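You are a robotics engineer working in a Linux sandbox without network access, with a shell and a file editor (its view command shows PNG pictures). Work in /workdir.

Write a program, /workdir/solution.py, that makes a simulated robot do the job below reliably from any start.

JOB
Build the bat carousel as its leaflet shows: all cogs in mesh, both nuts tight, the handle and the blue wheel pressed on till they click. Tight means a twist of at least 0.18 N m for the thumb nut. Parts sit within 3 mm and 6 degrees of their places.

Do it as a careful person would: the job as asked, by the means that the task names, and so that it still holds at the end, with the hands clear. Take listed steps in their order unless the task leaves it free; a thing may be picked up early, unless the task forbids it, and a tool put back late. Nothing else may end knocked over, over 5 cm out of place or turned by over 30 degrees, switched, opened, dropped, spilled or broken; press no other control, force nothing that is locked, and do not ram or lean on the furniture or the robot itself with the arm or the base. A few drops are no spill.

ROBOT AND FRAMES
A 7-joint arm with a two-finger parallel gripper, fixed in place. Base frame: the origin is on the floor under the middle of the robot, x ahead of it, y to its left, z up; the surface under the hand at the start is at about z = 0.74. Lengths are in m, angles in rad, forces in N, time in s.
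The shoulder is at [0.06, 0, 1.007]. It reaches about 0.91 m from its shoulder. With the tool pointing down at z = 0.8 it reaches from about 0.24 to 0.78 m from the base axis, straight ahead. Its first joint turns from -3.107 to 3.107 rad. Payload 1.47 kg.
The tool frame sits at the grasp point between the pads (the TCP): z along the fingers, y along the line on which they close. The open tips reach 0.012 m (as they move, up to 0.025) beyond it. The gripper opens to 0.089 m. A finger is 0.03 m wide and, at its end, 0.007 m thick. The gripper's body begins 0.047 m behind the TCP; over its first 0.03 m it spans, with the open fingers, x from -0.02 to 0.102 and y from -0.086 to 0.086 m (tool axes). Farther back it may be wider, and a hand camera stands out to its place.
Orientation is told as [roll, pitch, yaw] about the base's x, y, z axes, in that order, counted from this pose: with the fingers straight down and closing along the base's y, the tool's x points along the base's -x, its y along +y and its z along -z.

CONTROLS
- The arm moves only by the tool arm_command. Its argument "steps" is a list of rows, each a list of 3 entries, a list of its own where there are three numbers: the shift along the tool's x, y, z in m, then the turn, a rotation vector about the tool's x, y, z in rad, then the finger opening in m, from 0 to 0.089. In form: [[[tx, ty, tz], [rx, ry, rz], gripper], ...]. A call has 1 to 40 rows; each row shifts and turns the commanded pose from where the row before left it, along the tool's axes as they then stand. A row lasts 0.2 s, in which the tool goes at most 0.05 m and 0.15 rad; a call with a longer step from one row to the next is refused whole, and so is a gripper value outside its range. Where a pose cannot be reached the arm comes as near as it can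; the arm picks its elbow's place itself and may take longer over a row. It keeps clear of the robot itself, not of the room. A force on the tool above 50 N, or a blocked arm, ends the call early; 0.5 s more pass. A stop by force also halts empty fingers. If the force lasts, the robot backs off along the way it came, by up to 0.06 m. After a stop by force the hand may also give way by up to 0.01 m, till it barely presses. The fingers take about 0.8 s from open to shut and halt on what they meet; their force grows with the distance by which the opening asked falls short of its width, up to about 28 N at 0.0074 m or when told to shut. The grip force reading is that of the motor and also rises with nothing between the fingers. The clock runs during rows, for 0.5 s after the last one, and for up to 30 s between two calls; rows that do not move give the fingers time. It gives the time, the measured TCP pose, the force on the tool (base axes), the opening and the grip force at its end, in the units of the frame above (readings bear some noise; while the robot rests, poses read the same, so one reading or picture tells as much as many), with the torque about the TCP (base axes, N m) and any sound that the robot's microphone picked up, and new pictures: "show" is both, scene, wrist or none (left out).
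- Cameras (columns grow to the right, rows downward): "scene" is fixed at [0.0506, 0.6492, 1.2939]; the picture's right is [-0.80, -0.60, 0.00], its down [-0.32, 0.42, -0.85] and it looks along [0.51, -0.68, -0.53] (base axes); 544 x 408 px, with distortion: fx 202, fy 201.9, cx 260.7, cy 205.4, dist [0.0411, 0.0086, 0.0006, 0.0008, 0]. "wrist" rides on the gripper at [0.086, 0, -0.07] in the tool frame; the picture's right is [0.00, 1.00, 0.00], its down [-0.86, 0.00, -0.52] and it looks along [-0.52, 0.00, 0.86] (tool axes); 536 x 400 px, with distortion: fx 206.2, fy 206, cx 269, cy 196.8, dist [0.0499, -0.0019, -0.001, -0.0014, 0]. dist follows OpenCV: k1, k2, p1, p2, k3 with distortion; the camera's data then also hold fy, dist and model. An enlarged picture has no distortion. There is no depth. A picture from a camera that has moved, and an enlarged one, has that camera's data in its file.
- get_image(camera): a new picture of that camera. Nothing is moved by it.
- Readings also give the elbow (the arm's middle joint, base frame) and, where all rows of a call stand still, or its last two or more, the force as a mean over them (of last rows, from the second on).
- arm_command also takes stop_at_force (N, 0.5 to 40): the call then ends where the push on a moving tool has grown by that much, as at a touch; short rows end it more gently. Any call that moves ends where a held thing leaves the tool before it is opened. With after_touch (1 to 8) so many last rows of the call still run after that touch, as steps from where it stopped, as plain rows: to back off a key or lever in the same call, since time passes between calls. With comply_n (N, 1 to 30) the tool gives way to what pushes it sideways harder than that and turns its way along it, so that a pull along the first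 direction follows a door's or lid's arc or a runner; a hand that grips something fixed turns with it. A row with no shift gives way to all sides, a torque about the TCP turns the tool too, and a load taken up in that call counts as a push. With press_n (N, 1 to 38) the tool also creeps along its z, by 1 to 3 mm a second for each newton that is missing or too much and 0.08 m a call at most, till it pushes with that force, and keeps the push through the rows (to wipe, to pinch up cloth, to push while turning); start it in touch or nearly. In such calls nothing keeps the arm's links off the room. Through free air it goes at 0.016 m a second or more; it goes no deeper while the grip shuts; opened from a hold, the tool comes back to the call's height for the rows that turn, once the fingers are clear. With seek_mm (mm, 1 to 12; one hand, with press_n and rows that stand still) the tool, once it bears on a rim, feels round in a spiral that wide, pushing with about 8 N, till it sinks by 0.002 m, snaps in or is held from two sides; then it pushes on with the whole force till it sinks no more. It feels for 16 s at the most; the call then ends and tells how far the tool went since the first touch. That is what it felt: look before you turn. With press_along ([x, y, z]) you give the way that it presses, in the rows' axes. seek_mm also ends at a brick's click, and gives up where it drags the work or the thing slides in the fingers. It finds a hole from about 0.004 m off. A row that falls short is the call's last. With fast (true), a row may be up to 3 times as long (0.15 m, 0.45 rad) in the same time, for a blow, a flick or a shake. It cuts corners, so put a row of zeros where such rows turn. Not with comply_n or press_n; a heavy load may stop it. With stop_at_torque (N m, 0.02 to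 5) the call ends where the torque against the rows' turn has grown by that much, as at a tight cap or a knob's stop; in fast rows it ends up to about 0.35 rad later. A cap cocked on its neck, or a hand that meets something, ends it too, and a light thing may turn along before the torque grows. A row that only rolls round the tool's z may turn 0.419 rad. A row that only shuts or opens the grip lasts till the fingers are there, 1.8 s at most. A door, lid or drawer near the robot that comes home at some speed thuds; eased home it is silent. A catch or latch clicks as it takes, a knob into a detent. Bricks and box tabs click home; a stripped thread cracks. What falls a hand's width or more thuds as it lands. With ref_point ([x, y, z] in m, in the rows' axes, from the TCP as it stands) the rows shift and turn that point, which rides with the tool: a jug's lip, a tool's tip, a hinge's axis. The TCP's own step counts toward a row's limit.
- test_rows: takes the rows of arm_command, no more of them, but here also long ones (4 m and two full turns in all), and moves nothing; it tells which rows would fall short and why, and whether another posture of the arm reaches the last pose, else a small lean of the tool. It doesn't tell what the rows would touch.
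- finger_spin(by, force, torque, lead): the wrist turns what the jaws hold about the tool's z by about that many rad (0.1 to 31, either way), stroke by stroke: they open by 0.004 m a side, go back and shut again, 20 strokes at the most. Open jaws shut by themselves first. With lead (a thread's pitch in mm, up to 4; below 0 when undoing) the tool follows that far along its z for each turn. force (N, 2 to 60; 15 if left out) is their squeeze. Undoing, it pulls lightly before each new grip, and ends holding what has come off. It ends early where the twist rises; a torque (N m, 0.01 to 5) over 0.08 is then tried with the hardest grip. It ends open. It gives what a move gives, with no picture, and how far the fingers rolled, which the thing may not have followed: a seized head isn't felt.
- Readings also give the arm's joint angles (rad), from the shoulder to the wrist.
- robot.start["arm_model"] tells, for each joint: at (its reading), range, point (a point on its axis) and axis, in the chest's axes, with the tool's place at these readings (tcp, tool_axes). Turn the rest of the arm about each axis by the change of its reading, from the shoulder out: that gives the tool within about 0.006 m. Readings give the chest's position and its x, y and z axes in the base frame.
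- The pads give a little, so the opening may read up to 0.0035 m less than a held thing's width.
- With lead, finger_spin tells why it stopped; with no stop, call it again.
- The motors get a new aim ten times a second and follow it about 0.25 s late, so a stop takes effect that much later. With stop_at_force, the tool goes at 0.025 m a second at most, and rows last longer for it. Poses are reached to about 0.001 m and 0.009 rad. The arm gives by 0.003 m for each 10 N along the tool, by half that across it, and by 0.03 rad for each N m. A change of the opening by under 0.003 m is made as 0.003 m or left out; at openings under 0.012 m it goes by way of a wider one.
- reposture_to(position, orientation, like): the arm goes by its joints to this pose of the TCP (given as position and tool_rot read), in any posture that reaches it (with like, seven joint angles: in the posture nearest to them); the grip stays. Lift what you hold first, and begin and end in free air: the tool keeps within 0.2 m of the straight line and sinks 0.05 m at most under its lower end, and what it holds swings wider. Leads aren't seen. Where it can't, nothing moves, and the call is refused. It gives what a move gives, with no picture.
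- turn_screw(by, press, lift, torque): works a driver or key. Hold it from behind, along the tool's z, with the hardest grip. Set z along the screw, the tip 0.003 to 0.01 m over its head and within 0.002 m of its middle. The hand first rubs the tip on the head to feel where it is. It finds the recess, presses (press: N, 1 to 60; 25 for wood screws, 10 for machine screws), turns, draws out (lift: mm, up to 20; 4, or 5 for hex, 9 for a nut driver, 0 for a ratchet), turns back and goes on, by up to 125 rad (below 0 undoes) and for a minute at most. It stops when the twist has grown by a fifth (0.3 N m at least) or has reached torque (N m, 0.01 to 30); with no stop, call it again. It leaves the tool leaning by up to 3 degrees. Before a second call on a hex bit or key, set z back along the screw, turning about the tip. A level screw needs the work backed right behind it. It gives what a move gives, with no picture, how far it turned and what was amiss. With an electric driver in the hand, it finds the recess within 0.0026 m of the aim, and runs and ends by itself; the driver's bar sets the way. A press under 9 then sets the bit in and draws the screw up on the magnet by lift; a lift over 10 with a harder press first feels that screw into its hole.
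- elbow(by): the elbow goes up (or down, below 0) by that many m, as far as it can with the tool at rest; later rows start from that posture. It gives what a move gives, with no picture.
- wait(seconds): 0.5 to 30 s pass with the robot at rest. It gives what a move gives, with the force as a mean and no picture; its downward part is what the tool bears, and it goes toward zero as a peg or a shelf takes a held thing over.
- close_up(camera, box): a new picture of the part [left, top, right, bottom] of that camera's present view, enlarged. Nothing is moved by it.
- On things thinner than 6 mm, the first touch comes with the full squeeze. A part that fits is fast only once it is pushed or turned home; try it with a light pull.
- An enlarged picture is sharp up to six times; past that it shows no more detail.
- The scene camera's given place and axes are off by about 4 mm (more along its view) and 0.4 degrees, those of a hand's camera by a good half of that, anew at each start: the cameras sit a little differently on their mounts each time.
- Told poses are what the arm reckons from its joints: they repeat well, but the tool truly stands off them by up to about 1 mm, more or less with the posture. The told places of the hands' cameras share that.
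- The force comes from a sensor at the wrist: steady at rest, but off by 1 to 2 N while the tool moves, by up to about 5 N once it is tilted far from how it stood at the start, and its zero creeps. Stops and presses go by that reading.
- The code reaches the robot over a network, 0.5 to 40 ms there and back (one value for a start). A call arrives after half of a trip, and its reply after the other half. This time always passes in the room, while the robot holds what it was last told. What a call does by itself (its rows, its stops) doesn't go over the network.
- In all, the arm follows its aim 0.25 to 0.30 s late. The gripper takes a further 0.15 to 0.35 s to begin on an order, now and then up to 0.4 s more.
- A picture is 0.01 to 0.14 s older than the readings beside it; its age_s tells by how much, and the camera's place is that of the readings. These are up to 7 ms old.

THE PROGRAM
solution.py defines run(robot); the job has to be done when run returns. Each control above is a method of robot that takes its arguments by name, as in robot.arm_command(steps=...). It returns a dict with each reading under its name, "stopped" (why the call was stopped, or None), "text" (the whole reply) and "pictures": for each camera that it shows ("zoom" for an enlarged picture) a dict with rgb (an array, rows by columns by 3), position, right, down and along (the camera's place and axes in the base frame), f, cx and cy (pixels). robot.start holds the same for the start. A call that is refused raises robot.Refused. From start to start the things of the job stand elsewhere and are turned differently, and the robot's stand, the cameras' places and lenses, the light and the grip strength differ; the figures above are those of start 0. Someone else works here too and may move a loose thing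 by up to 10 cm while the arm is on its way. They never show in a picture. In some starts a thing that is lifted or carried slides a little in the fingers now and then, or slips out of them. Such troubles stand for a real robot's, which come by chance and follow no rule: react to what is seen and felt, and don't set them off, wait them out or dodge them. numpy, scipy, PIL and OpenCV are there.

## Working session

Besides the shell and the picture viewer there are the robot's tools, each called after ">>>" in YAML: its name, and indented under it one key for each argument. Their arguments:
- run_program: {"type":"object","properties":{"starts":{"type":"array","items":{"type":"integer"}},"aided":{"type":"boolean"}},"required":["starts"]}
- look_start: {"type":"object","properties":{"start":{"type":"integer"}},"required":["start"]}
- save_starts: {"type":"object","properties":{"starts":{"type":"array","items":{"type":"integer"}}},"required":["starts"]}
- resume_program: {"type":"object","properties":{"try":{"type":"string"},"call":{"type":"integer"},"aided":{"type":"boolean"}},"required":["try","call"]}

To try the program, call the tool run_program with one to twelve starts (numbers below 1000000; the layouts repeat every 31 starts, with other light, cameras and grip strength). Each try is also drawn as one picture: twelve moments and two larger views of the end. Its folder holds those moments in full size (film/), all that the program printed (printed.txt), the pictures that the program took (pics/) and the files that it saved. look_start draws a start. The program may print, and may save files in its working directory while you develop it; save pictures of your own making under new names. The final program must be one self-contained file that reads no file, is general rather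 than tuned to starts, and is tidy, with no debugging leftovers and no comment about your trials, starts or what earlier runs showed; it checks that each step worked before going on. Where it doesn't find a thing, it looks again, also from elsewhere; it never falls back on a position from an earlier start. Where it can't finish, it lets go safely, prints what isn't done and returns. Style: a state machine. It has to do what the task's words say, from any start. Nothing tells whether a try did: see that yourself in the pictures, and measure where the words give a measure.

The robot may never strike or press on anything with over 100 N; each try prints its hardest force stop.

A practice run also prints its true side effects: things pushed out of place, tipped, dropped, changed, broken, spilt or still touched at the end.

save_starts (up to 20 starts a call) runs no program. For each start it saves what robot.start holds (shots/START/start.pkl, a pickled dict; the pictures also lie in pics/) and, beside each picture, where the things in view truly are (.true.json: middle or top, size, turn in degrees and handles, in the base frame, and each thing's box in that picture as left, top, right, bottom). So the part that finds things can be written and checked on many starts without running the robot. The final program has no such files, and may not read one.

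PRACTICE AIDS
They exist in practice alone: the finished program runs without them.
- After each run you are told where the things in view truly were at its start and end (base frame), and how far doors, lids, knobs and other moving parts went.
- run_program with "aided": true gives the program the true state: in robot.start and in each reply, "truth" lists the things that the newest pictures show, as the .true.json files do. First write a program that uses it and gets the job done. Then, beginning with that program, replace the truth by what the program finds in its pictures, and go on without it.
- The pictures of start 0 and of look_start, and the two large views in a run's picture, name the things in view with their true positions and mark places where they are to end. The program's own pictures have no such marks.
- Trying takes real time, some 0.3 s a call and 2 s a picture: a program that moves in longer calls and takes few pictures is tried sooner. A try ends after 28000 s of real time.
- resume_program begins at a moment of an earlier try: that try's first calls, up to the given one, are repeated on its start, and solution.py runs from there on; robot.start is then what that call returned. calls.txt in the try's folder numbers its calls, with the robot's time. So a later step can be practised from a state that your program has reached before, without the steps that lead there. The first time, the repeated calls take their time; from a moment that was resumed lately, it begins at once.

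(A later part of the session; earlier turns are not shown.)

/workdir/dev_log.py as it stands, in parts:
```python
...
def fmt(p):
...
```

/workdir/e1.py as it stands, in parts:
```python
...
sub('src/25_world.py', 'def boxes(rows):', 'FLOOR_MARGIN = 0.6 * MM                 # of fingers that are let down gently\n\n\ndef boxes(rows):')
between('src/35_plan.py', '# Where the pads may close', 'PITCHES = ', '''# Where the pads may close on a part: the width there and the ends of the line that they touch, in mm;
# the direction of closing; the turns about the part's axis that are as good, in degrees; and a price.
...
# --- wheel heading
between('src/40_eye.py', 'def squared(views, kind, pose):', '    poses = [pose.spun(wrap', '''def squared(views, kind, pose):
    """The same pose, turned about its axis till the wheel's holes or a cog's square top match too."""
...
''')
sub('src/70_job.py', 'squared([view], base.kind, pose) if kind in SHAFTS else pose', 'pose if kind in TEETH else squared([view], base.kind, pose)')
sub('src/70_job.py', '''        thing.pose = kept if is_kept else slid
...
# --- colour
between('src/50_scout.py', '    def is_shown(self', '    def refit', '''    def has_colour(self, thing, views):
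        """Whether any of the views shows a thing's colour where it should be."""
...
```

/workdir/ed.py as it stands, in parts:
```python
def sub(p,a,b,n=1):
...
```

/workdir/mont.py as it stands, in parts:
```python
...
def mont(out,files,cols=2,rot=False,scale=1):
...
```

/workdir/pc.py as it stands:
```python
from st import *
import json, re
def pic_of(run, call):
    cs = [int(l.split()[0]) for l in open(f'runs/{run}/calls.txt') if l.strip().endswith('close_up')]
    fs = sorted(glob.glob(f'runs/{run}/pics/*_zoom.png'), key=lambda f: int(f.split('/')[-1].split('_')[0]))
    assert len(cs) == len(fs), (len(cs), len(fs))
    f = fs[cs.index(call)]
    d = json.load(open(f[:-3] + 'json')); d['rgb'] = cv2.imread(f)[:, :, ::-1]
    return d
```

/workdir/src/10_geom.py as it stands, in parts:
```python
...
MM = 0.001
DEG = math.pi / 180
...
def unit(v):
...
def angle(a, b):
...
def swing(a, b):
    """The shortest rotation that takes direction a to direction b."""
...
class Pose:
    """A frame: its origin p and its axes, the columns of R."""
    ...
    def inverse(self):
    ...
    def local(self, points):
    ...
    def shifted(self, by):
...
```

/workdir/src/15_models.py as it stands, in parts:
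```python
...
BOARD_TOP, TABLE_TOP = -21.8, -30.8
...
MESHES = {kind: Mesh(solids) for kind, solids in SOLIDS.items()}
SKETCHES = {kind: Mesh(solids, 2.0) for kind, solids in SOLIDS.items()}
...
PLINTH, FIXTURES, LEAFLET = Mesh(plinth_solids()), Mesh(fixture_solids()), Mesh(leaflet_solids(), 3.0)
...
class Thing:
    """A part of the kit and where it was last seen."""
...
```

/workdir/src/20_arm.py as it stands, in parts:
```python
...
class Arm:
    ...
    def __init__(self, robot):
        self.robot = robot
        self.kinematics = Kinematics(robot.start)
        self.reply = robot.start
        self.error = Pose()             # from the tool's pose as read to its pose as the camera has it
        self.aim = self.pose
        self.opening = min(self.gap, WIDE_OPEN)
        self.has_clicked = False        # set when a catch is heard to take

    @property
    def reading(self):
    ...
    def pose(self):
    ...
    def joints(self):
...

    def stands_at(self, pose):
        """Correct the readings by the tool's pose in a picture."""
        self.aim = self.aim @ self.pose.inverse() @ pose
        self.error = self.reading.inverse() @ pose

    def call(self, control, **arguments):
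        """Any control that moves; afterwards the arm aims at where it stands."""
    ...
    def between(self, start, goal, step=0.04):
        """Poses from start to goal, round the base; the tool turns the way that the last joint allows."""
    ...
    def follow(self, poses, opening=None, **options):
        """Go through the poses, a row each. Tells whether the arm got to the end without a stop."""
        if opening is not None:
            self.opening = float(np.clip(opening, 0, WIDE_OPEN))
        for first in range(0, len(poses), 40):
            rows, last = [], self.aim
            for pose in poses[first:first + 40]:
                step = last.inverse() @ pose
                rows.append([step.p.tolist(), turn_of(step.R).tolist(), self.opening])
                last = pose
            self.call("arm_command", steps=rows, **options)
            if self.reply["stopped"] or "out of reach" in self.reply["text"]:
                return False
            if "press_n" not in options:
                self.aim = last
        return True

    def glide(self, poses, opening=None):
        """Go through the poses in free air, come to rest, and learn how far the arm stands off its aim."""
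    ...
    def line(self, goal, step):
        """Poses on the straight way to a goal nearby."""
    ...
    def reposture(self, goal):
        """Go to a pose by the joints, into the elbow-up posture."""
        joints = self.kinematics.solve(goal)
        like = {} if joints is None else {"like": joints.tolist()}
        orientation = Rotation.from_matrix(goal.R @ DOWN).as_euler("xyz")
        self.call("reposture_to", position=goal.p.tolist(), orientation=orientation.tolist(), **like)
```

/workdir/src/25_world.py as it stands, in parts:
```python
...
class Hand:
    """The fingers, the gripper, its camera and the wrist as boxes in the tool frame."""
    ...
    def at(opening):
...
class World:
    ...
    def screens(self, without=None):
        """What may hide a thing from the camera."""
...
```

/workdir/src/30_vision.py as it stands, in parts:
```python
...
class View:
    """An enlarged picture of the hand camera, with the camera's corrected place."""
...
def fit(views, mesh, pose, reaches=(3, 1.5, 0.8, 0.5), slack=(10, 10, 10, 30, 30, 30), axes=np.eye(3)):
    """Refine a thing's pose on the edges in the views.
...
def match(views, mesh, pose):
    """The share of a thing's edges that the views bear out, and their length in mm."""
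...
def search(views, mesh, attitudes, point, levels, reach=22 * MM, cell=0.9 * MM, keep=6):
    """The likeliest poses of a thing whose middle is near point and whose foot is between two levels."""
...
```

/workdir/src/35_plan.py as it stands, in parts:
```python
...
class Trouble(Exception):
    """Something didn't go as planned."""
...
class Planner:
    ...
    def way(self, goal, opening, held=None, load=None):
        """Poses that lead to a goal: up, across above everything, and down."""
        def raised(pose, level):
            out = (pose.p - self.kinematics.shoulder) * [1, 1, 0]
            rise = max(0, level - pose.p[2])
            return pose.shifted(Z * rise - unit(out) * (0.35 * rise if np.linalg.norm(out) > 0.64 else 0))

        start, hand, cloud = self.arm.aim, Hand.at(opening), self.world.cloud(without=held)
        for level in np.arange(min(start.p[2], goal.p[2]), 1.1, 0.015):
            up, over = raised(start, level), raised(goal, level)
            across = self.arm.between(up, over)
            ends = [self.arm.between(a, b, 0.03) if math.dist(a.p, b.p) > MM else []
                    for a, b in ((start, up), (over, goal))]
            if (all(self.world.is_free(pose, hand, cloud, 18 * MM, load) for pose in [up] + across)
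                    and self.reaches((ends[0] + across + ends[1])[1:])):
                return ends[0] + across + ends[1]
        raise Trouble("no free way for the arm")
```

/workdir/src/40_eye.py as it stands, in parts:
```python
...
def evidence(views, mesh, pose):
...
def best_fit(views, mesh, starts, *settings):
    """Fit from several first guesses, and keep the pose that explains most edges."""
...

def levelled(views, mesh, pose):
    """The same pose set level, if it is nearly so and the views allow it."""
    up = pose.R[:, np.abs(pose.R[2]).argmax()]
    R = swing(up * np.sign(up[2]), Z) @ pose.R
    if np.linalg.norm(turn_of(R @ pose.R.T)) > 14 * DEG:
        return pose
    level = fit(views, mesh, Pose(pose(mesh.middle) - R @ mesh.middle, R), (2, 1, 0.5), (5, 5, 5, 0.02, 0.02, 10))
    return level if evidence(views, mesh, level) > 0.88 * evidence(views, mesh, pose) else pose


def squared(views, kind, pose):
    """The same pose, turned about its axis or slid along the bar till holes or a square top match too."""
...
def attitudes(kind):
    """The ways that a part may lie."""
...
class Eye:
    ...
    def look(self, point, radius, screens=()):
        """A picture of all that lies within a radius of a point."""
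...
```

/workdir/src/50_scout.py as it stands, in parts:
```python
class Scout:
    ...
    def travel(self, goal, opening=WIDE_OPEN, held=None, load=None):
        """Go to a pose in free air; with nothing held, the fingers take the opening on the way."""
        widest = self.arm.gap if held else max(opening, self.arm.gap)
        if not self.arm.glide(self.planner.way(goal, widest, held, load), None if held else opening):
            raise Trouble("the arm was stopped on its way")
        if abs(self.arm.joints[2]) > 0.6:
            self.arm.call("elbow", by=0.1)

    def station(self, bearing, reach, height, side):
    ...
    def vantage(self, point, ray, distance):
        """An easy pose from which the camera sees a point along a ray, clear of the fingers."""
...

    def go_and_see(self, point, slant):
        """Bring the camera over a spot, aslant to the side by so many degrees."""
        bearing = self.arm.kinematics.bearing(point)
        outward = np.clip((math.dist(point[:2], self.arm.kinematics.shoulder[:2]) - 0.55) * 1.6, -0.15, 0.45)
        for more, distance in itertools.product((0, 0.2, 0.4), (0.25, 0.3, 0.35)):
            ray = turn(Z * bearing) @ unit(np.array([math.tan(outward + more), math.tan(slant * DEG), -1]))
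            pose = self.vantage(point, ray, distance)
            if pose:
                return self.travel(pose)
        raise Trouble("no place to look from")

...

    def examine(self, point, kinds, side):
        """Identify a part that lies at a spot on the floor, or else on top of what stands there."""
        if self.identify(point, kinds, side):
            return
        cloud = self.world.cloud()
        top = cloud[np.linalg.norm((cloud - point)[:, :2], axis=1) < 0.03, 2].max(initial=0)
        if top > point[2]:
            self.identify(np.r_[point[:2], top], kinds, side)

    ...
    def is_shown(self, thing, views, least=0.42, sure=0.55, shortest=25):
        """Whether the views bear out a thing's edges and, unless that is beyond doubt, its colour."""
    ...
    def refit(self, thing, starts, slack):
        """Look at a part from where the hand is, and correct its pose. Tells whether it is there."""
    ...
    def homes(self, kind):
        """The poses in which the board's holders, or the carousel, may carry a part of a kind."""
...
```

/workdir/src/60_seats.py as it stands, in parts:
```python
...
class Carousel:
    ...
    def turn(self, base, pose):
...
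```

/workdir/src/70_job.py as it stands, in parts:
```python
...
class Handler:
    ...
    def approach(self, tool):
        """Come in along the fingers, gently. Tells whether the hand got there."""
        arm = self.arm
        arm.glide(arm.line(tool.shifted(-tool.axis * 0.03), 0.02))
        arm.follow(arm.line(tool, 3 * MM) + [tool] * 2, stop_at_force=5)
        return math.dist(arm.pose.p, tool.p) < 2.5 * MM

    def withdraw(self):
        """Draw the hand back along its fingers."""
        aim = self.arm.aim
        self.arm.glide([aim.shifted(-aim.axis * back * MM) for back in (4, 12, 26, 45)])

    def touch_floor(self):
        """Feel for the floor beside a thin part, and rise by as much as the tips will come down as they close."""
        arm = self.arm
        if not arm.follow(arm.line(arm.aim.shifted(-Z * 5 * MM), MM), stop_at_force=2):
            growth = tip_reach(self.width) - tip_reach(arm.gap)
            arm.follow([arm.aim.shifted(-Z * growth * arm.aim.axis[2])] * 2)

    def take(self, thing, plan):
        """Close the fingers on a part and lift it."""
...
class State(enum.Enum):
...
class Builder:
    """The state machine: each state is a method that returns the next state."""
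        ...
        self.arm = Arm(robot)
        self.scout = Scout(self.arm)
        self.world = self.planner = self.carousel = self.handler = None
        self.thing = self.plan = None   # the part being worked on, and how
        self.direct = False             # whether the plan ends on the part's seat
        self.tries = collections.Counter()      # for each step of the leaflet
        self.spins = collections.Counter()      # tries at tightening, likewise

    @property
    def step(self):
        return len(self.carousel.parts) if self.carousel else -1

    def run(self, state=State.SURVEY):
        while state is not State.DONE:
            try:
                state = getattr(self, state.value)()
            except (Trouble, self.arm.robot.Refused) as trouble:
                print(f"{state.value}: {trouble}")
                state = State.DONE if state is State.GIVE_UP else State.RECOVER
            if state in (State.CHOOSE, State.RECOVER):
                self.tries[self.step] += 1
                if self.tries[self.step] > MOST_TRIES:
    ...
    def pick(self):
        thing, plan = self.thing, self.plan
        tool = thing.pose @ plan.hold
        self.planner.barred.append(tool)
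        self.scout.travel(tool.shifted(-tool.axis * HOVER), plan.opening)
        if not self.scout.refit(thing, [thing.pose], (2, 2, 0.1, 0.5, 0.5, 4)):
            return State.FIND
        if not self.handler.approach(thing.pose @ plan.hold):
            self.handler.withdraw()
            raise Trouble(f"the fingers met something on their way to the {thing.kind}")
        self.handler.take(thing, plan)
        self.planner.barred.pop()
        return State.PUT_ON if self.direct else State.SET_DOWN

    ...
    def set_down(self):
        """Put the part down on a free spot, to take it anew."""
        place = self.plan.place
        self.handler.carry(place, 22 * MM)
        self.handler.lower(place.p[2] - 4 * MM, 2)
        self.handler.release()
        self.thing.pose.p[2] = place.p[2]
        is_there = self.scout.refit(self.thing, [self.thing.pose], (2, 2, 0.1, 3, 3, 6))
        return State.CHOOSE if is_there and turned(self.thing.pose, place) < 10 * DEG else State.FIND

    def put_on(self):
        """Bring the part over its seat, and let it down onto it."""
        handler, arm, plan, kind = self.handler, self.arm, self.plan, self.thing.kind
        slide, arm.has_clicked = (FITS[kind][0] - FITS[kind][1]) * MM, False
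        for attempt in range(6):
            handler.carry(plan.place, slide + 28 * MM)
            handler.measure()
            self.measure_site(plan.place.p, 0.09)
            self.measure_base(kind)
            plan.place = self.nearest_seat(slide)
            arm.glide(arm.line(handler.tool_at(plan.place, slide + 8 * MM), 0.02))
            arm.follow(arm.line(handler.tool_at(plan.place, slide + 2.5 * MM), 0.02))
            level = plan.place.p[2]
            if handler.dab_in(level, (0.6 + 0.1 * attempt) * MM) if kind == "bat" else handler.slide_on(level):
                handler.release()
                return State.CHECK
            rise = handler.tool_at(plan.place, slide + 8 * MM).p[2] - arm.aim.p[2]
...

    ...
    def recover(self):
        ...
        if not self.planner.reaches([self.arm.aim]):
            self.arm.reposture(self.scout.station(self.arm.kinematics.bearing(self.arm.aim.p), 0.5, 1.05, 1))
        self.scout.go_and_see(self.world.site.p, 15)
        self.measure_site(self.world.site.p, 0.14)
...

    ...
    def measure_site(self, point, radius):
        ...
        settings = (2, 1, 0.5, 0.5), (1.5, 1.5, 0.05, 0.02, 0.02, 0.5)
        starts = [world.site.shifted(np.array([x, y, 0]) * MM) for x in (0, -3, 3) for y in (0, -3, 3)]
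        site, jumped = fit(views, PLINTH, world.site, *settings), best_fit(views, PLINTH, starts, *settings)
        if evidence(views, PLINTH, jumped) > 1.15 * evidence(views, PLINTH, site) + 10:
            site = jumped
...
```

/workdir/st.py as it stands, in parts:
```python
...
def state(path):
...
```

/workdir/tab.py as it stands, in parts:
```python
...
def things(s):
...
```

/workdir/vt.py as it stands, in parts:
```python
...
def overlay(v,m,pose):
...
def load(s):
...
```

```bash
cd /workdir; cat > t_b3.py <<'E'
from pc import *
run='032_start124'
d=pickle.load(open(f'runs/{run}/state_0444.pkl','rb')); b=state(f'runs/{run}/state_0444.pkl'); lens=Pose(*d['lens']); W=b.world
bat=min([t for t in W.things if t.kind=='bat'], key=lambda t: abs(W.site.local(t.pose.p)[0]-0.226))
print('stored', fmt(W.site.inverse()@bat.pose), bat.pose.p)
v=View(pic_of(run,446), lens, W.screens(bat)); v.screens.append((Hand.at(0.0201).screen, v.tool))
ims=[overlay(v,bat.mesh,bat.pose)]
for dx in np.arange(-5,5.1,1):
    p=fit([v],bat.mesh,bat.pose@Pose(X*dx*MM),(2,1,0.5),(2,2,0.1,.5,.5,4))
    print(dx, fmt(W.site.inverse()@p), np.round(match([v],bat.mesh,p),2), round(evidence([v],bat.mesh,p),1))
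best=best_fit([v],bat.mesh,[bat.pose@Pose(X*dx*MM) for dx in range(-4,5)],(2,1,0.5),(2,2,0.1,.5,.5,4))
ims.append(overlay(v,bat.mesh,best))
mont('v/a.png',ims,2)
E
python3 t_b3.py
```

```text
stored [223.9 147.5 -22.0] tilt 0.0 head -0.4 [ 0.69 -0.26  0.75]
-5.0 [219.6 147.7 -22.0] tilt 0.2 head -0.3 [  0.59 114.89] 39.4
-4.0 [220.1 147.7 -22.0] tilt 0.2 head -0.2 [  0.6  113.81] 39.5
-3.0 [220.1 147.7 -22.0] tilt 0.2 head -0.3 [  0.6 113.8] 39.6
-2.0 [222.3 147.8 -22.0] tilt 0.1 head -0.2 [  0.63 114.35] 43.4
-1.0 [222.6 147.8 -22.0] tilt 0.1 head -0.2 [  0.63 114.23] 43.5
0.0 [222.9 147.8 -22.0] tilt 0.1 head -0.2 [  0.63 114.27] 43.5
1.0 [226.7 147.9 -22.0] tilt 0.2 head -0.2 [  0.82 117.29] 66.6
2.0 [226.7 147.9 -22.0] tilt 0.1 head -0.2 [  0.82 117.31] 67.2
3.0 [226.7 147.9 -22.0] tilt 0.1 head -0.2 [  0.82 115.26] 66.1
4.0 [226.8 147.9 -21.9] tilt 0.1 head -0.2 [  0.82 115.27] 66.0
5.0 [226.8 147.9 -21.9] tilt 0.1 head -0.2 [  0.82 115.28] 66.0
```

```bash
cd /workdir; python3 lg.py 032_start148 | cut -c1-220 | grep -B22 -A25 "no free way"; cat ed.py; python3 - <<'E'
import glob,re,collections
C=collections.Counter()
for f in glob.glob('runs/0[23]*/log.txt'):
    if f<'runs/026': continue
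    t=open(f).read()
    for m in re.finditer(r'== put_on ([a-z ]+?) \(after.*?\n(.*?)(?=\n== (\w+))',t,re.S):
        C[(m.group(1), len(re.findall(r'site change',m.group(2))), m.group(3))]+=1
for k in sorted(C): print(k,C[k])
E
```

```text
 #211 arm {n1, sum: [-0.1, 0.0, 5.5], g: 5.9} -> [0.5431, -0.135, 0.8432] F [0.5, -0.5, 0.0] gap 0.0177 
 #212 arm {n40, saf: 4, sum: [-0.1, -0.6, 49.3], g: 5.9} -> [0.5427, -0.1351, 0.8402] F [0.0, -0.2, -0.3] gap 0.0177 stop@ 5: FORCE
 left 44.16
 #213 arm {n2, press_n: 8, seek_mm: 3, sum: [0.0, 0.0, 0.0], g: 5.9} -> [0.5425, -0.1355, 0.7962] F [0.4, 0.0, 1.1] gap 0.0177 went [-0.0007, -0.0003, -0.0331] | stop@ 2: it sank and bears again, or is held from two side
 #214 arm {n4, saf: 4, sum: [-0.0, -0.0, 3.2], g: 5.9} -> [0.5427, -0.1356, 0.7963] F [0.4, -0.3, 1.0] gap 0.0177 stop@ 3: FORCE
 left 0.26
 #215 arm {n2, sum: [0.0, 0.0, 0.0], g: 23.9} -> [0.5426, -0.1356, 0.7962] F [0.7, -0.2, 0.4] gap 0.0235 
 #216 arm {n8, sum: [0.0, -0.0, -45.0], g: 23.9} -> [0.5428, -0.1358, 0.841] F [0.6, -0.1, 0.3] gap 0.0235 
== check spacer (after call 216)
 shown spacer [105.6 -0.8 0.1] tilt 0.4 head 119.3 0.86/92 pic 217 true [0, 0, 0] tilt 0 yaw -176
== choose (call 217) spacer direct=False w18 open32 cost 5.16 lean 60->30 tip [-5.13 0. 13.61] cpu 0.7
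== pick spacer (after call 217)
 #218 arm {n37, sum: [-164.1, -402.7, -18.0], g: 31.9} -> [0.7276, 0.2503, 0.7878] F [0.7, 0.4, 0.1] gap 0.0316 
 shown spacer [-279.8 232.5 -21.9] tilt 90.0 head 89.8 0.87/113 pic 219 true [1, 0, 0] tilt 90 yaw 90
 #220 arm {n5, sum: [0.3, 0.2, 14.4], g: 31.9} -> [0.7405, 0.25, 0.7811] F [0.8, 0.2, 0.2] gap 0.0316 
 #221 arm {n12, saf: 5, sum: [-0.1, -0.1, 30.0], g: 31.9} -> [0.7663, 0.25, 0.7663] F [0.7, 0.3, 0.8] gap 0.0316 
 #222 arm {n2, sum: [0.0, 0.0, 0.0], g: 5.9} -> [0.7662, 0.25, 0.7663] F [0.7, 0.4, 0.2] gap 0.0163 
 #223 arm {n4, saf: 12, sum: [13.0, 0.0, -7.5], g: 5.9} -> [0.7664, 0.2498, 0.7808] F [0.7, 0.0, -0.2] gap 0.0163 
 #224 arm {n6, sum: [30.3, 0.0, -17.5], g: 5.9} -> [0.7662, 0.2503, 0.8155] F [0.7, 0.2, 0.0] gap 0.0163 
grip kept [ 0.43 -0.29 0.05] [-0.12 0.02 0.76]
 shown spacer [-280.4 232.5 27.8] tilt 90.0 head 89.9 0.85/64 pic 225 true [1, -1, 0] tilt 90 yaw 89
== set_down spacer (after call 225)
TROUBLE no free way for the arm
== recover spacer (after call 225)
 #226 arm {n3, sum: [-0.2, -0.1, 0.1], g: 5.9} -> [0.7662, 0.2504, 0.8155] F [0.7, 0.2, -0.1] gap 0.0163 
 #227 arm {n9, sum: [-92.5, 0.2, -148.7], g: 5.9} -> [0.5915, 0.2498, 0.8103] F [1.0, 0.0, 0.2] gap 0.0163 
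 #228 arm {n40, saf: 2, sum: [-43.3, 0.0, 25.0], g: 5.9} -> [0.5905, 0.2496, 0.7755] F [1.0, 0.2, 0.7] gap 0.0163 stop@ 31: FORCE
 left 14.65
 #229 arm {n2, sum: [0.0, 0.0, 0.0], g: 23.9} -> [0.5905, 0.2496, 0.7754] F [0.8, 0.5, 0.1] gap 0.0241 
 #230 arm {n8, sum: [-0.0, 0.0, -45.0], g: 23.9} -> [0.5517, 0.2493, 0.7979] F [0.7, 0.3, -0.1] gap 0.0241 
 #231 arm {n10, sum: [141.1, 6.9, -99.6], g: 23.9} -> [0.5358, 0.2423, 0.9703] F [0.5, 0.5, 0.0] gap 0.0241 
 #232 arm {n22, sum: [83.8, 249.6, 64.5], g: 89.0} -> [0.5289, -0.0273, 0.9305] F [0.5, -0.3, 0.5] gap 0.0884 
site change [-0.78 -0.28 0.02] -0.0 [ 0.73 696.07] False
== find spacer (after call 233)
 #234 arm {n13, sum: [-188.3, -199.6, -119.6], g: 89.0} -> [0.613, 0.2364, 1.0515] F [0.1, -0.3, 0.1] gap 0.0884 
 #237 arm {n9, sum: [-112.0, 14.2, 119.5], g: 89.0} -> [0.5693, 0.3102, 0.9088] F [0.3, -0.4, 0.1] gap 0.0884 
 #239 arm {n12, sum: [111.7, 4.1, 11.4], g: 89.0} -> [0.6138, 0.2044, 0.9199] F [0.4, -0.2, 0.0] gap 0.0884 
 shown spacer [-280.2 57.1 -12.8] tilt 90.3 head 106.1 0.77/218 pic 240 true [1, -1, 0] tilt 90 yaw 73
== choose (call 240) spacer direct=False w18 open32 cost 7.14 lean 61->30 tip [-8.19 4.73 16.11] cpu 0.8
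== pick spacer (after call 240)
 #241 arm {n24, sum: [-130.8, -18.5, 59.2], g: 31.9} -> [0.5538, 0.2598, 0.8011] F [0.6, 0.1, 0.2] gap 0.0316 
 shown spacer [-280.5 57.6 -12.8] tilt 90.0 head 105.9 0.86/112 pic 242 true [0, -1, 0] tilt 90 yaw 73
 #243 arm {n5, sum: [-0.0, -0.8, 15.4], g: 31.9} -> [0.5676, 0.2585, 0.7935] F [0.8, 0.2, 0.3] gap 0.0316 
 #244 arm {n12, saf: 5, sum: [-0.2, -0.1, 29.8], g: 31.9} -> [0.5931, 0.255, 0.7786] F [0.1, 0.2, 0.3] gap 0.0316 
 #245 arm {n2, sum: [0.0, 0.0, 0.0], g: 5.9} -> [0.5933, 0.2551, 0.779] F [0.3, 0.1, 0.2] gap 0.0177 
 #246 arm {n4, saf: 12, sum: [12.6, 3.5, -7.3], g: 5.9} -> [0.5931, 0.255, 0.7939] F [0.7, 0.3, 0.0] gap 0.0177 
 #247 arm {n6, sum: [29.5, 8.1, -17.1], g: 5.9} -> [0.5937, 0.2551, 0.8287] F [0.8, 0.0, -0.2] gap 0.0177 
grip kept [ 0.71 -0.1 0.04] [0.35 0.25 0.66]
def sub(p,a,b,n=1):
    s=open(p).read(); assert a in s,(p,a); open(p,'w').write(s.replace(a,b) if n==0 else s.replace(a,b,n))
def between(p,a,b,new):
    s=open(p).read(); i=s.index(a); j=s.index(b,i) if b else len(s); open(p,'w').write(s[:i]+new+s[j:])
('bat', 0, 'recover') 12
('bat', 1, 'check') 90
('bat', 6, 'recover') 3
('bridge', 0, 'recover') 6
('bridge', 1, 'check') 37
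('bridge', 2, 'check') 1
('bridge', 3, 'check') 1
('bridge', 4, 'recover') 2
('bridge', 6, 'give_up') 1
('bridge', 6, 'recover') 44
('green cog', 0, 'recover') 10
('green cog', 1, 'check') 42
('handle', 0, 'recover') 4
('handle', 1, 'check') 30
('nut', 0, 'recover') 5
('nut', 1, 'check') 75
('orange cog', 0, 'recover') 10
('orange cog', 1, 'check') 41
('orange cog', 2, 'check') 1
('purple cog', 0, 'recover') 8
('purple cog', 1, 'check') 39
('spacer', 0, 'recover') 12
('spacer', 1, 'check') 78
('spacer', 1, 'recover') 1
('wheel', 0, 'recover') 3
('wheel', 1, 'check') 5
('wheel', 2, 'check') 9
('wheel', 3, 'check') 15
('white cog', 0, 'recover') 6
('white cog', 1, 'check') 42
```

```bash
cd /workdir; cp -r src src_bak3; python3 - <<'E'
from ed import *
# arm: cramped flag
sub('src/20_arm.py','''        self.has_clicked = False        # set when a catch is heard to take
''','''        self.has_clicked = False        # set when a catch is heard to take
        self.fell_short = False         # set when a pose is out of reach in the present posture
''')
sub('src/20_arm.py','''            if self.reply["stopped"] or "out of reach" in self.reply["text"]:
                return False
''','''            if "out of reach" in self.reply["text"]:
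                self.fell_short = True
                return False
            if self.reply["stopped"]:
                return False
''')
sub('src/20_arm.py','''    def stands_at(self, pose):''','''    @property
    def is_cramped(self):
        """Whether the arm has left the posture that its ways are planned for, as when the wrist folds over."""
        return self.fell_short or self.joints[5] < 0

    def stands_at(self, pose):''')
sub('src/20_arm.py','''orientation=orientation.tolist(), **like)
''','''orientation=orientation.tolist(), **like)
        self.fell_short = False
''')
sub('src/50_scout.py','''        widest = self.arm.gap if held else max(opening, self.arm.gap)
        if not self.arm.glide(self.planner.way(goal, widest, held, load), None if held else opening):
            raise Trouble("the arm was stopped on its way")
        if abs(self.arm.joints[2]) > 0.6:
            self.arm.call("elbow", by=0.1)
''','''        arm = self.arm
        if arm.is_cramped and not held:
            self.unfold()
        widest = arm.gap if held else max(opening, arm.gap)
        if not arm.glide(self.planner.way(goal, widest, held, load), None if held else opening):
            raise Trouble(arm.reply["stopped"] or "the arm fell short of its way")
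        if abs(arm.joints[2]) > 0.6:
            arm.call("elbow", by=0.1)

    def unfold(self):
        """Lean the hand outward, high above the table, and go from there by the joints into the usual posture."""
        arm = self.arm
        bearing = arm.kinematics.bearing(arm.aim.p)
        station, outward = self.station(bearing, 0.48, 1.1, 1), turn(Z * bearing) @ unit(X - Z)
        arm.glide(arm.line(arm.aim.shifted(Z * 0.08), 0.02))
        arm.glide(arm.between(arm.aim, Pose(station.p, swing(arm.aim.axis, outward) @ arm.aim.R)))
        arm.reposture(station)
''')
sub('src/70_job.py','''            self.arm.reposture(self.scout.station(self.arm.kinematics.bearing(self.arm.aim.p), 0.5, 1.05, 1))
''','''            self.scout.unfold()
''')
# way through the upright
sub('src/35_plan.py','''        """Poses that lead to a goal: up, across above everything, and down."""
''','''        """Poses that lead to a goal: up, across above everything, and down.

        From one steep lean to another the hand goes by way of the upright, which keeps the wrist bent.
        """
''')
sub('src/35_plan.py','''        for level in np.arange(min(start.p[2], goal.p[2]), 1.1, 0.015):
            up, over = raised(start, level), raised(goal, level)
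            across = self.arm.between(up, over)
''','''        is_swinging = min(angle(start.axis, -Z), angle(goal.axis, -Z), angle(start.axis, goal.axis)) > 27 * DEG
        levels = np.arange(min(start.p[2], goal.p[2]), 1.1, 0.015)
        for is_upright, level in itertools.product((is_swinging, not is_swinging), levels):
            up, over = raised(start, level), raised(goal, level)
            across = self.arm.between(up, over)
            if is_upright:
                middle = across[len(across) // 2]
                middle = Pose(middle.p, swing(middle.axis, -Z) @ middle.R)
                across = self.arm.between(up, middle) + self.arm.between(middle, over)
''')
# pick: several first guesses
sub('src/70_job.py','''        if not self.scout.refit(thing, [thing.pose], (2, 2, 0.1, 0.5, 0.5, 4)):''','''        if not self.scout.refit(thing, round_about(thing.pose), (2, 2, 0.1, 0.5, 0.5, 4)):''')
sub('src/70_job.py','''        starts = [world.site.shifted(np.array([x, y, 0]) * MM) for x in (0, -3, 3) for y in (0, -3, 3)]
        site, jumped = fit(views, PLINTH, world.site, *settings), best_fit(views, PLINTH, starts, *settings)
''','''        site = fit(views, PLINTH, world.site, *settings)
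        jumped = best_fit(views, PLINTH, round_about(world.site), *settings)
''')
sub('src/40_eye.py','''def levelled(''','''def round_about(pose):
    """A pose, and others a little to all sides of it, as first guesses."""
    return [pose.shifted(np.array([x, y, 0]) * MM) for x in (0, -3, 3) for y in (0, -3, 3)]


def levelled(''')
sub('src/70_job.py','''        is_there = self.scout.refit(self.thing, [self.thing.pose], (2, 2, 0.1, 3, 3, 6))
''','''        if self.thing.kind == "bat":    # seen edge-on from here, it looks much the same however it has fallen
            return State.FIND
        is_there = self.scout.refit(self.thing, [self.thing.pose], (2, 2, 0.1, 3, 3, 6))
''')
sub('src/70_job.py','''        for attempt in range(6):''','''        for attempt in range({"wheel": 6, "bat": 2}.get(kind, 4)):''')
sub('src/70_job.py','''(0.6 + 0.1 * attempt) * MM''','''(0.6 + 0.3 * attempt) * MM''')
# identify: a third view in doubt
between('src/50_scout.py','    def go_and_see','    def examine','''    def go_and_see(self, point, slant, ahead=0):
        """Bring the camera over a spot, aslant by so many degrees to the side and ahead."""
        bearing = self.arm.kinematics.bearing(point)
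        outward = np.clip((math.dist(point[:2], self.arm.kinematics.shoulder[:2]) - 0.55) * 1.6, -0.15, 0.45)
        for more, distance in itertools.product(ahead * DEG + np.array([0, 0.2, 0.4, -0.2]), (0.25, 0.3, 0.35)):
            ray = turn(Z * bearing) @ unit(np.array([math.tan(outward + more), math.tan(slant * DEG), -1]))
            pose = self.vantage(point, ray, distance)
            if pose:
                return self.travel(pose)
        raise Trouble("no place to look from")

    def look_from(self, point, radius, slant, ahead=0):
        self.go_and_see(point, slant, ahead)
        return self.eye.look(point, radius, self.world.screens())

    def likeliest(self, views, point, kinds):
        """The parts of these kinds, each in some pose, that best explain what the views show at a spot."""
        floor = max(self.world.floor(point), self.world.level(BOARD_TOP))
        levels = (max(self.world.level(TABLE_TOP), point[2] - 0.045), max(floor, point[2] - 5 * MM))
        found = []
        for kind in kinds:
            starts = search(views, SKETCHES[kind], attitudes(kind), point, levels)
            starts += [home for home in self.homes(kind) if math.dist(home.p[:2], point[:2]) < 0.025]
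            found += [Thing(kind, fit(views, MESHES[kind], start)) for start in starts]
        found = sorted(filter(self.world.can_rest, found), key=lambda t: -evidence(views, t.mesh, t.pose))[:3]
        for thing in found:
            thing.pose = squared(views, thing.kind, levelled(views, thing.mesh, thing.pose))
        return found

    def identify(self, point, kinds, side):
        """Look closely at a spot, and note the part of one of these kinds that lies there. Tells whether one does."""
        radius = max(MESHES[kind].radius for kind in kinds) + 25 * MM
        views = [self.look_from(point, radius, slant * side) for slant in (-8, 34)]
        found = self.likeliest(views, point, kinds)
        if found and 0.4 < match(views, found[0].mesh, found[0].pose)[0] < 0.56:
            views.append(self.look_from(point, radius, -5 * side, 27))
            found = self.likeliest(views, point, kinds)
        for thing in found:
            if self.is_shown(thing, views, 0.48, 1, 90):
                heights = self.world.heights(thing)
                thing.pose.p[2] -= heights[heights > -2.5 * MM].min(initial=0)
                self.world.things.append(thing)
                return True
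        return False

''')
E
cat build.sh; ls runs/032_start146/state*; grep -n look_from src/*.py t_*.py x_*.py
```

```text
#!/bin/bash
# build.sh [extra.py ...]      dev build;   RES=runs/X/state_N.pkl build.sh   resume build;   build.sh final
cd /workdir
if [ "$1" = final ]; then cat src/*.py | grep -v "^ *note(" > solution.py; else
cat src/*.py dev_log.py dev_run.py "$@" > solution.py
[ -n "$RES" ] && python3 -c "
import pickle,base64,re
d=pickle.load(open('$RES','rb')); d['n']=int(re.search(r'state_(\d+)','$RES').group(1)); print('RESUME =',repr(base64.b64encode(pickle.dumps(d)).decode()))" >> solution.py
fi
python3 -c "import solution" && wc -l solution.py
runs/032_start146/state_0101.pkl
runs/032_start146/state_0122.pkl
runs/032_start146/state_0140.pkl
runs/032_start146/state_0158.pkl
runs/032_start146/state_0176.pkl
runs/032_start146/state_0195.pkl
runs/032_start146/state_0212.pkl
runs/032_start146/state_0226.pkl
runs/032_start146/state_0247.pkl
runs/032_start146/state_0259.pkl
runs/032_start146/state_0265.pkl
runs/032_start146/state_0271.pkl
runs/032_start146/state_0277.pkl
runs/032_start146/state_0283.pkl
runs/032_start146/state_0289.pkl
runs/032_start146/state_0295.pkl
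runs/032_start146/state_0301.pkl
runs/032_start146/state_0307.pkl
src/50_scout.py:106:    def look_from(self, point, radius, slant, ahead=0):
src/50_scout.py:127:        views = [self.look_from(point, radius, slant * side) for slant in (-8, 34)]
src/50_scout.py:130:            views.append(self.look_from(point, radius, -5 * side, 27))
```

```bash
cd /workdir; cat > x_short.py <<'E'
_tick = Builder.tick_off
def tick_off(self):
    _tick(self); raise SystemExit('stop')
Builder.tick_off = tick_off
E
RES=runs/032_start146/state_0247.pkl ./build.sh x_short.py
```

```text
2272 solution.py
```

>>> resume_program:
  try: "032_start146"
  call: 247
  aided: true

```text
start 146: the program ran to its end; ended at 638 s after 22 calls; force stops 0; side effects: none; picture: runs/033_start146/film.png
truly, at the start (base frame, m): orange cog middle [0.703, 0.466, 0.776], turned 145.0 degrees; white cog middle [0.472, 0.298, 0.76], turned 33.0 degrees; green cog middle [0.526, 0.444, 0.76], turned 152.0 degrees; purple cog middle [0.737, 0.179, 0.779], turned 142.0 degrees; spacer pillar middle [0.606, 0.472, 0.748], turned -4.0 degrees; spacer pillar middle [0.733, 0.259, 0.761], turned 127.0 degrees; bridge bar middle [0.668, 0.12, 0.763], turned -90.0 degrees; flying bat middle [0.693, -0.04, 0.772], turned -90.0 degrees; flying bat middle [0.693, -0.106, 0.772], turned -90.0 degrees; flying bat middle [0.693, -0.172, 0.772], turned -90.0 degrees; thumb nut middle [0.469, -0.099, 0.756], turned 58.0 degrees; thumb nut middle [0.527, -0.166, 0.756], turned -91.0 degrees; winding handle middle [0.732, 0.086, 0.757], turned -130.0 degrees; bat wheel middle [0.749, -0.18, 0.768], turned 24.0 degrees; tea towel middle [0.548, -0.353, 0.76], its own corners [[0.541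, -0.485, 0.741], [0.607, -0.371, 0.742], [0.491, -0.248, 0.741], [0.52, -0.437, 0.759]], 23% lying open; carousel plinth middle [0.543, 0.12, 0.782], turned -90.0 degrees
truly, at the end (base frame, m): orange cog middle [0.543, 0.178, 0.802], turned -180.0 degrees; white cog middle [0.543, 0.138, 0.783], turned 36.0 degrees; green cog middle [0.543, 0.101, 0.783], turned 117.0 degrees; purple cog middle [0.543, 0.062, 0.802], turned 103.0 degrees; spacer pillar middle [0.543, 0.225, 0.783], turned 113.0 degrees; spacer pillar middle [0.543, 0.014, 0.783], turned 91.0 degrees; bridge bar middle [0.543, 0.12, 0.8], turned -90.0 degrees; flying bat middle [0.693, -0.04, 0.772], turned -90.0 degrees; flying bat middle [0.693, -0.106, 0.772], turned -90.0 degrees; flying bat middle [0.693, -0.172, 0.772], turned -90.0 degrees; thumb nut middle [0.469, -0.099, 0.756], turned 58.0 degrees; thumb nut middle [0.527, -0.166, 0.756], turned -91.0 degrees; winding handle middle [0.732, 0.086, 0.757], turned -130.0 degrees; bat wheel middle [0.749, -0.18, 0.768], turned 24.0 degrees; carousel plinth middle [0.543, 0.12, 0.782], turned -90.0 degrees; bat carousel board middle [0.618, 0.12, 0.75], turned -90.0 degrees
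last):
  File "solution.py", line 2262, in run
    if RESUME: b = restore(robot, RESUME); b.run(State.CHOOSE)
                                           ~~~~~^^^^^^^^^^^^^^
  File "solution.py", line 1820, in run
    state = getattr(self, state.value)()
  File "solution.py", line 2270, in tick_off
    _tick(self); raise SystemExit('stop')
                 ^^^^^^^^^^^^^^^^^^^^^^^^
SystemExit: stop

parts 7 cpu 41
```

```bash
cd /workdir; cut -c1-250 runs/033_start146/log.txt | head -14; RES=runs/032_start146/state_0212.pkl ./build.sh x_short.py
```

```text
== choose (call 247) bridge direct=True w22 open36 cost 1.25 lean 2->0 tip [ 0.   0.  -6.4] cpu 38.8
== pick bridge (after call 247)
   #248 arm {steps: 8, sum: [1.2, 0.4, -80.0], g: 23.9} -> [0.5427, 0.225, 0.9232] F [-0.2, -0.1, -0.1] gap 0.0236 j [-0.6 -1.4  2.3] 
   #249 arm {steps: 10, sum: [9.0, 5.2, -179.2], g: 23.9} -> [0.4959, 0.2031, 1.1006] F [-1.8, -0.6, 2.2] gap 0.0236 j [-2.2 -0.8  1.8] 
   #250 reposture_to {position: [0.4953, 0.2029, 1.1], orientation: [0.0, 0.0, 2.0069], like: [0.4356, 0.0121, -0.0, 1.6456, 0.0001, 1.4838, 1.5708]} -> [0.4951, 0.2028, 1.0999] F [-0.3, -0.2, -0.1] gap 0.0236 j [-0.2  1.5  1.6] 
   #251 arm {steps: 26, sum: [95.8, 72.2, 280.6], g: 35.9} -> [0.6658, 0.1198, 0.8218] F [-0.3, -0.1, 0.0] gap 0.0356 j [ 0.   0.9 -1.3] 
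  shown bridge [1.3 124.7 -12.2] tilt 2.2 head -0.1 0.80/452 pic 252 true [0, 0, 0] tilt 0 yaw -0
   #253 arm {steps: 5, sum: [0.9, 0.6, 13.9], g: 35.9} -> [0.667, 0.1213, 0.808] F [-0.2, -0.1, 0.0] gap 0.0356 j [ 0.   0.9 -1.4] 
   #254 arm {steps: 13, stop_at_force: 5, sum: [-0.3, -0.1, 30.0], g: 35.9} -> [0.6676, 0.1207, 0.7786] F [-0.1, -0.1, 0.0] gap 0.0356 j [ 0.   0.8 -1.4] 
   #255 arm {steps: 2, sum: [0.0, 0.0, 0.0], g: 9.9} -> [0.6676, 0.1207, 0.7787] F [0.1, -0.1, 0.0] gap 0.022 j [ 0.   0.8 -1.4] 
   #256 arm {steps: 4, stop_at_force: 12, sum: [-0.0, 0.6, -15.0], g: 9.9} -> [0.6673, 0.1203, 0.7931] F [-0.1, -0.1, -0.4] gap 0.022 j [ 0.   0.8 -1.4] 
   #257 arm {steps: 6, sum: [-0.0, 1.3, -35.0], g: 9.9} -> [0.6677, 0.1206, 0.8285] F [-0.3, -0.2, -0.5] gap 0.022 j [ 0.   0.9 -1.4] 
grip kept [ 0.13 -0.16  0.03] [ 0.44 -0.83 -0.34]
  shown bridge [1.0 124.2 38.0] tilt 1.9 head 0.3 0.70/378 pic 258 true [0, 0, 0] tilt 0 yaw -0
2272 solution.py
```

>>> resume_program:
  try: "032_start146"
  call: 212
  aided: true

```text
start 146: the program ran to its end; ended at 572 s after 35 calls; force stops 0; side effects: none; picture: runs/034_start146/film.png
truly, at the start (base frame, m): orange cog middle [0.703, 0.466, 0.776], turned 145.0 degrees; white cog middle [0.472, 0.298, 0.76], turned 33.0 degrees; green cog middle [0.526, 0.444, 0.76], turned 152.0 degrees; purple cog middle [0.737, 0.179, 0.779], turned 142.0 degrees; spacer pillar middle [0.606, 0.472, 0.748], turned -4.0 degrees; spacer pillar middle [0.733, 0.259, 0.761], turned 127.0 degrees; bridge bar middle [0.668, 0.12, 0.763], turned -90.0 degrees; flying bat middle [0.693, -0.04, 0.772], turned -90.0 degrees; flying bat middle [0.693, -0.106, 0.772], turned -90.0 degrees; flying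 bat middle [0.693, -0.172, 0.772], turned -90.0 degrees; thumb nut middle [0.469, -0.099, 0.756], turned 58.0 degrees; thumb nut middle [0.527, -0.166, 0.756], turned -91.0 degrees; winding handle middle [0.732, 0.086, 0.757], turned -130.0 degrees; bat wheel middle [0.749, -0.18, 0.768], turned 24.0 degrees; tea towel middle [0.548, -0.353, 0.76], its own corners [[0.541, -0.485, 0.741], [0.607, -0.371, 0.742], [0.491, -0.248, 0.741], [0.52, -0.437, 0.759]], 23% lying open; carousel plinth middle [0.543, 0.12, 0.782], turned -90.0 degrees
truly, at the end (base frame, m): orange cog middle [0.543, 0.178, 0.802], turned -180.0 degrees; white cog middle [0.543, 0.138, 0.783], turned 36.0 degrees; green cog middle [0.543, 0.102, 0.783], turned 117.0 degrees; purple cog middle [0.543, 0.063, 0.802], turned 103.0 degrees; spacer pillar middle [0.543, 0.225, 0.783], turned 176.0 degrees; spacer pillar middle [0.543, 0.015, 0.783], turned 91.0 degrees; bridge bar middle [0.668, 0.12, 0.763], turned -90.0 degrees; flying bat middle [0.693, -0.04, 0.772], turned -90.0 degrees; flying bat middle [0.693, -0.106, 0.772], turned -90.0 degrees; flying bat middle [0.693, -0.172, 0.772], turned -90.0 degrees; thumb nut middle [0.469, -0.099, 0.756], turned 58.0 degrees; thumb nut middle [0.527, -0.166, 0.756], turned -91.0 degrees; winding handle middle [0.732, 0.086, 0.757], turned -130.0 degrees; bat wheel middle [0.749, -0.18, 0.768], turned 24.0 degrees; carousel plinth middle [0.543, 0.12, 0.782], turned -90.0 degrees; bat carousel board middle [0.618, 0.12, 0.75], turned -90.0 degrees
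last):
  File "solution.py", line 2262, in run
    if RESUME: b = restore(robot, RESUME); b.run(State.CHOOSE)
                                           ~~~~~^^^^^^^^^^^^^^
  File "solution.py", line 1820, in run
    state = getattr(self, state.value)()
  File "solution.py", line 2270, in tick_off
    _tick(self); raise SystemExit('stop')
                 ^^^^^^^^^^^^^^^^^^^^^^^^
SystemExit: stop

parts 6 cpu 5
```

```bash
cd /workdir; grep "^   #" runs/034_start146/log.txt | sed -E 's/\{steps: ([0-9]+).*\} ->/ \1 /' | cut -c1-120 | sed -n 7,18p; ./build.sh final; awk 'length>120 {print FILENAME":"FNR": "length}' solution.py; python3 -m pyflakes solution.py 2>&1 | head; python3 -m pylint --version 2>&1 | head -1; grep -n "note" src/*.py | cut -c1-120
```

```text
   #220 arm  6  [0.6051, 0.4557, 0.8183] F [-2.6, -0.2, 2.2] gap 0.0164 j [ 0.2  0.6 -2. ] 
   #222 arm  36  [0.432, 0.3664, 0.7929] F [-0.8, 0.2, 0.4] gap 0.0164 j [-0.5  1.2  0.7] 
   #223 arm  25  [0.432, 0.367, 0.7706] F [-0.8, 0.2, 1.0] gap 0.0164 j [-0.4  1.2  0.7] stopped in row 21: the force on
   #224 arm  2  [0.4311, 0.3673, 0.7706] F [-0.8, 0.2, 0.7] gap 0.0239 j [-0.4  1.2  0.7] 
   #225 arm  8  [0.4509, 0.3483, 0.8067] F [-0.8, 0.3, 0.6] gap 0.0239 j [-0.5  1.2  0.7] 
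   #227 arm  24  [0.4186, 0.3795, 0.8112] F [-0.3, 0.1, -0.2] gap 0.032 j [-0.4  0.8 -0.1] 
   #229 arm  5  [0.4188, 0.3813, 0.7969] F [-0.2, 0.1, -0.2] gap 0.032 j [-0.4  0.7 -0.1] 
   #230 arm  13  [0.4188, 0.3807, 0.7667] F [-0.3, 0.1, -0.1] gap 0.032 j [-0.4  0.7 -0.1] 
   #231 arm  2  [0.4188, 0.3807, 0.7668] F [-0.2, 0.2, -0.1] gap 0.0167 j [-0.4  0.7 -0.1] 
   #232 arm  4  [0.4189, 0.3806, 0.7825] F [-0.2, 0.0, -0.4] gap 0.0167 j [-0.4  0.7 -0.1] 
   #233 arm  6  [0.4189, 0.381, 0.8166] F [-0.1, 0.0, -0.5] gap 0.0167 j [-0.4  0.8 -0.1] 
   #235 arm  10  [0.5442, 0.2246, 0.8701] F [-0.2, -0.1, -0.3] gap 0.0167 j [-0.5  0.9 -0.8] 
2142 solution.py
solution.py:1206: 124
solution.py:1267: 121
solution.py:1371: 121
solution.py:1530: 121
python3.13: No module named pyflakes
python3.13: No module named pylint
src/40_eye.py:80:    note("   square", np.array(scores))
src/50_scout.py:125:        """Look closely at a spot, and note the part of one of these kinds that lies there. Tells wh
src/70_job.py:78:        note("grip", "kept" if is_kept else "SLID", tool.R.T @ (thing.middle - before(mesh.middle)) / M
src/70_job.py:99:        note("   left", (self.thing.pose.p[2] - level) / MM)
src/70_job.py:334:            note("   tip z", (arm.pose.p[2] - tip_reach(0) - self.world.site.p[2]) / MM)
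src/70_job.py:477:        note("site change", (site.p - world.site.p) / MM, (site.heading - world.site.heading) / DEG, n
src/70_job.py:487:            note("base change", (pose.p - base.pose.p) / MM, (pose.heading - base.pose.heading) / DEG,
```

```bash
cd /workdir; ls shots; sed -n '1206p;1267p;1371p;1530p' solution.py; python3 - <<'E'
import ast,re,collections
src=open('solution.py').read(); t=ast.parse(src)
names=collections.Counter(re.findall(r'[A-Za-z_]\w*',src))
for n in ast.walk(t):
    if isinstance(n,(ast.FunctionDef,ast.ClassDef)) and names[n.name]==1: print('unused def',n.name)
    if isinstance(n,ast.FunctionDef):
        st={x.id for x in ast.walk(n) if isinstance(x,ast.Name) and isinstance(x.ctx,ast.Store)}|{a.arg for a in n.args.args}
        ld={x.id for x in ast.walk(n) if isinstance(x,ast.Name) and isinstance(x.ctx,ast.Load)}
        if st-ld-{'_','self'}: print(n.name,st-ld)
    if isinstance(n,ast.Attribute) and isinstance(n.ctx,ast.Store) and names[n.attr]==1: print('attr',n.attr)
for n in t.body:
    if isinstance(n,ast.Assign):
        for x in ast.walk(n):
            if isinstance(x,ast.Name) and isinstance(x.ctx,ast.Store) and names[x.id]==1: print('unused const',x.id)
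E
```

```text
0
1
10
11
12
13
14
15
16
17
18
19
2
20
21
22
23
24
25
26
27
28
29
3
30
31
32
33
34
35
36
37
38
39
4
5
6
7
8
9
        mask = cv2.morphologyEx(cv2.morphologyEx(mask, cv2.MORPH_CLOSE, np.ones((5, 5))), cv2.MORPH_OPEN, np.ones((13, 13)))
        return [point for _, point in sorted(found, key=lambda item: -item[0] * (0.2 if world.is_taken(item[1]) else 1))]
        for heading, lean in ((90, X * 17), (90, -Y * 28), (180, -Y * 28), (180, Y * 17), (270, Y * 23), (270, -X * 17)):
            "spacer": (0, 90), "bridge": (40, 90), "nut": (25, 90), "handle": (0, 90), "wheel": (49, 90), "bat": (0, 90)}
unused def __call__
unused def __matmul__
```

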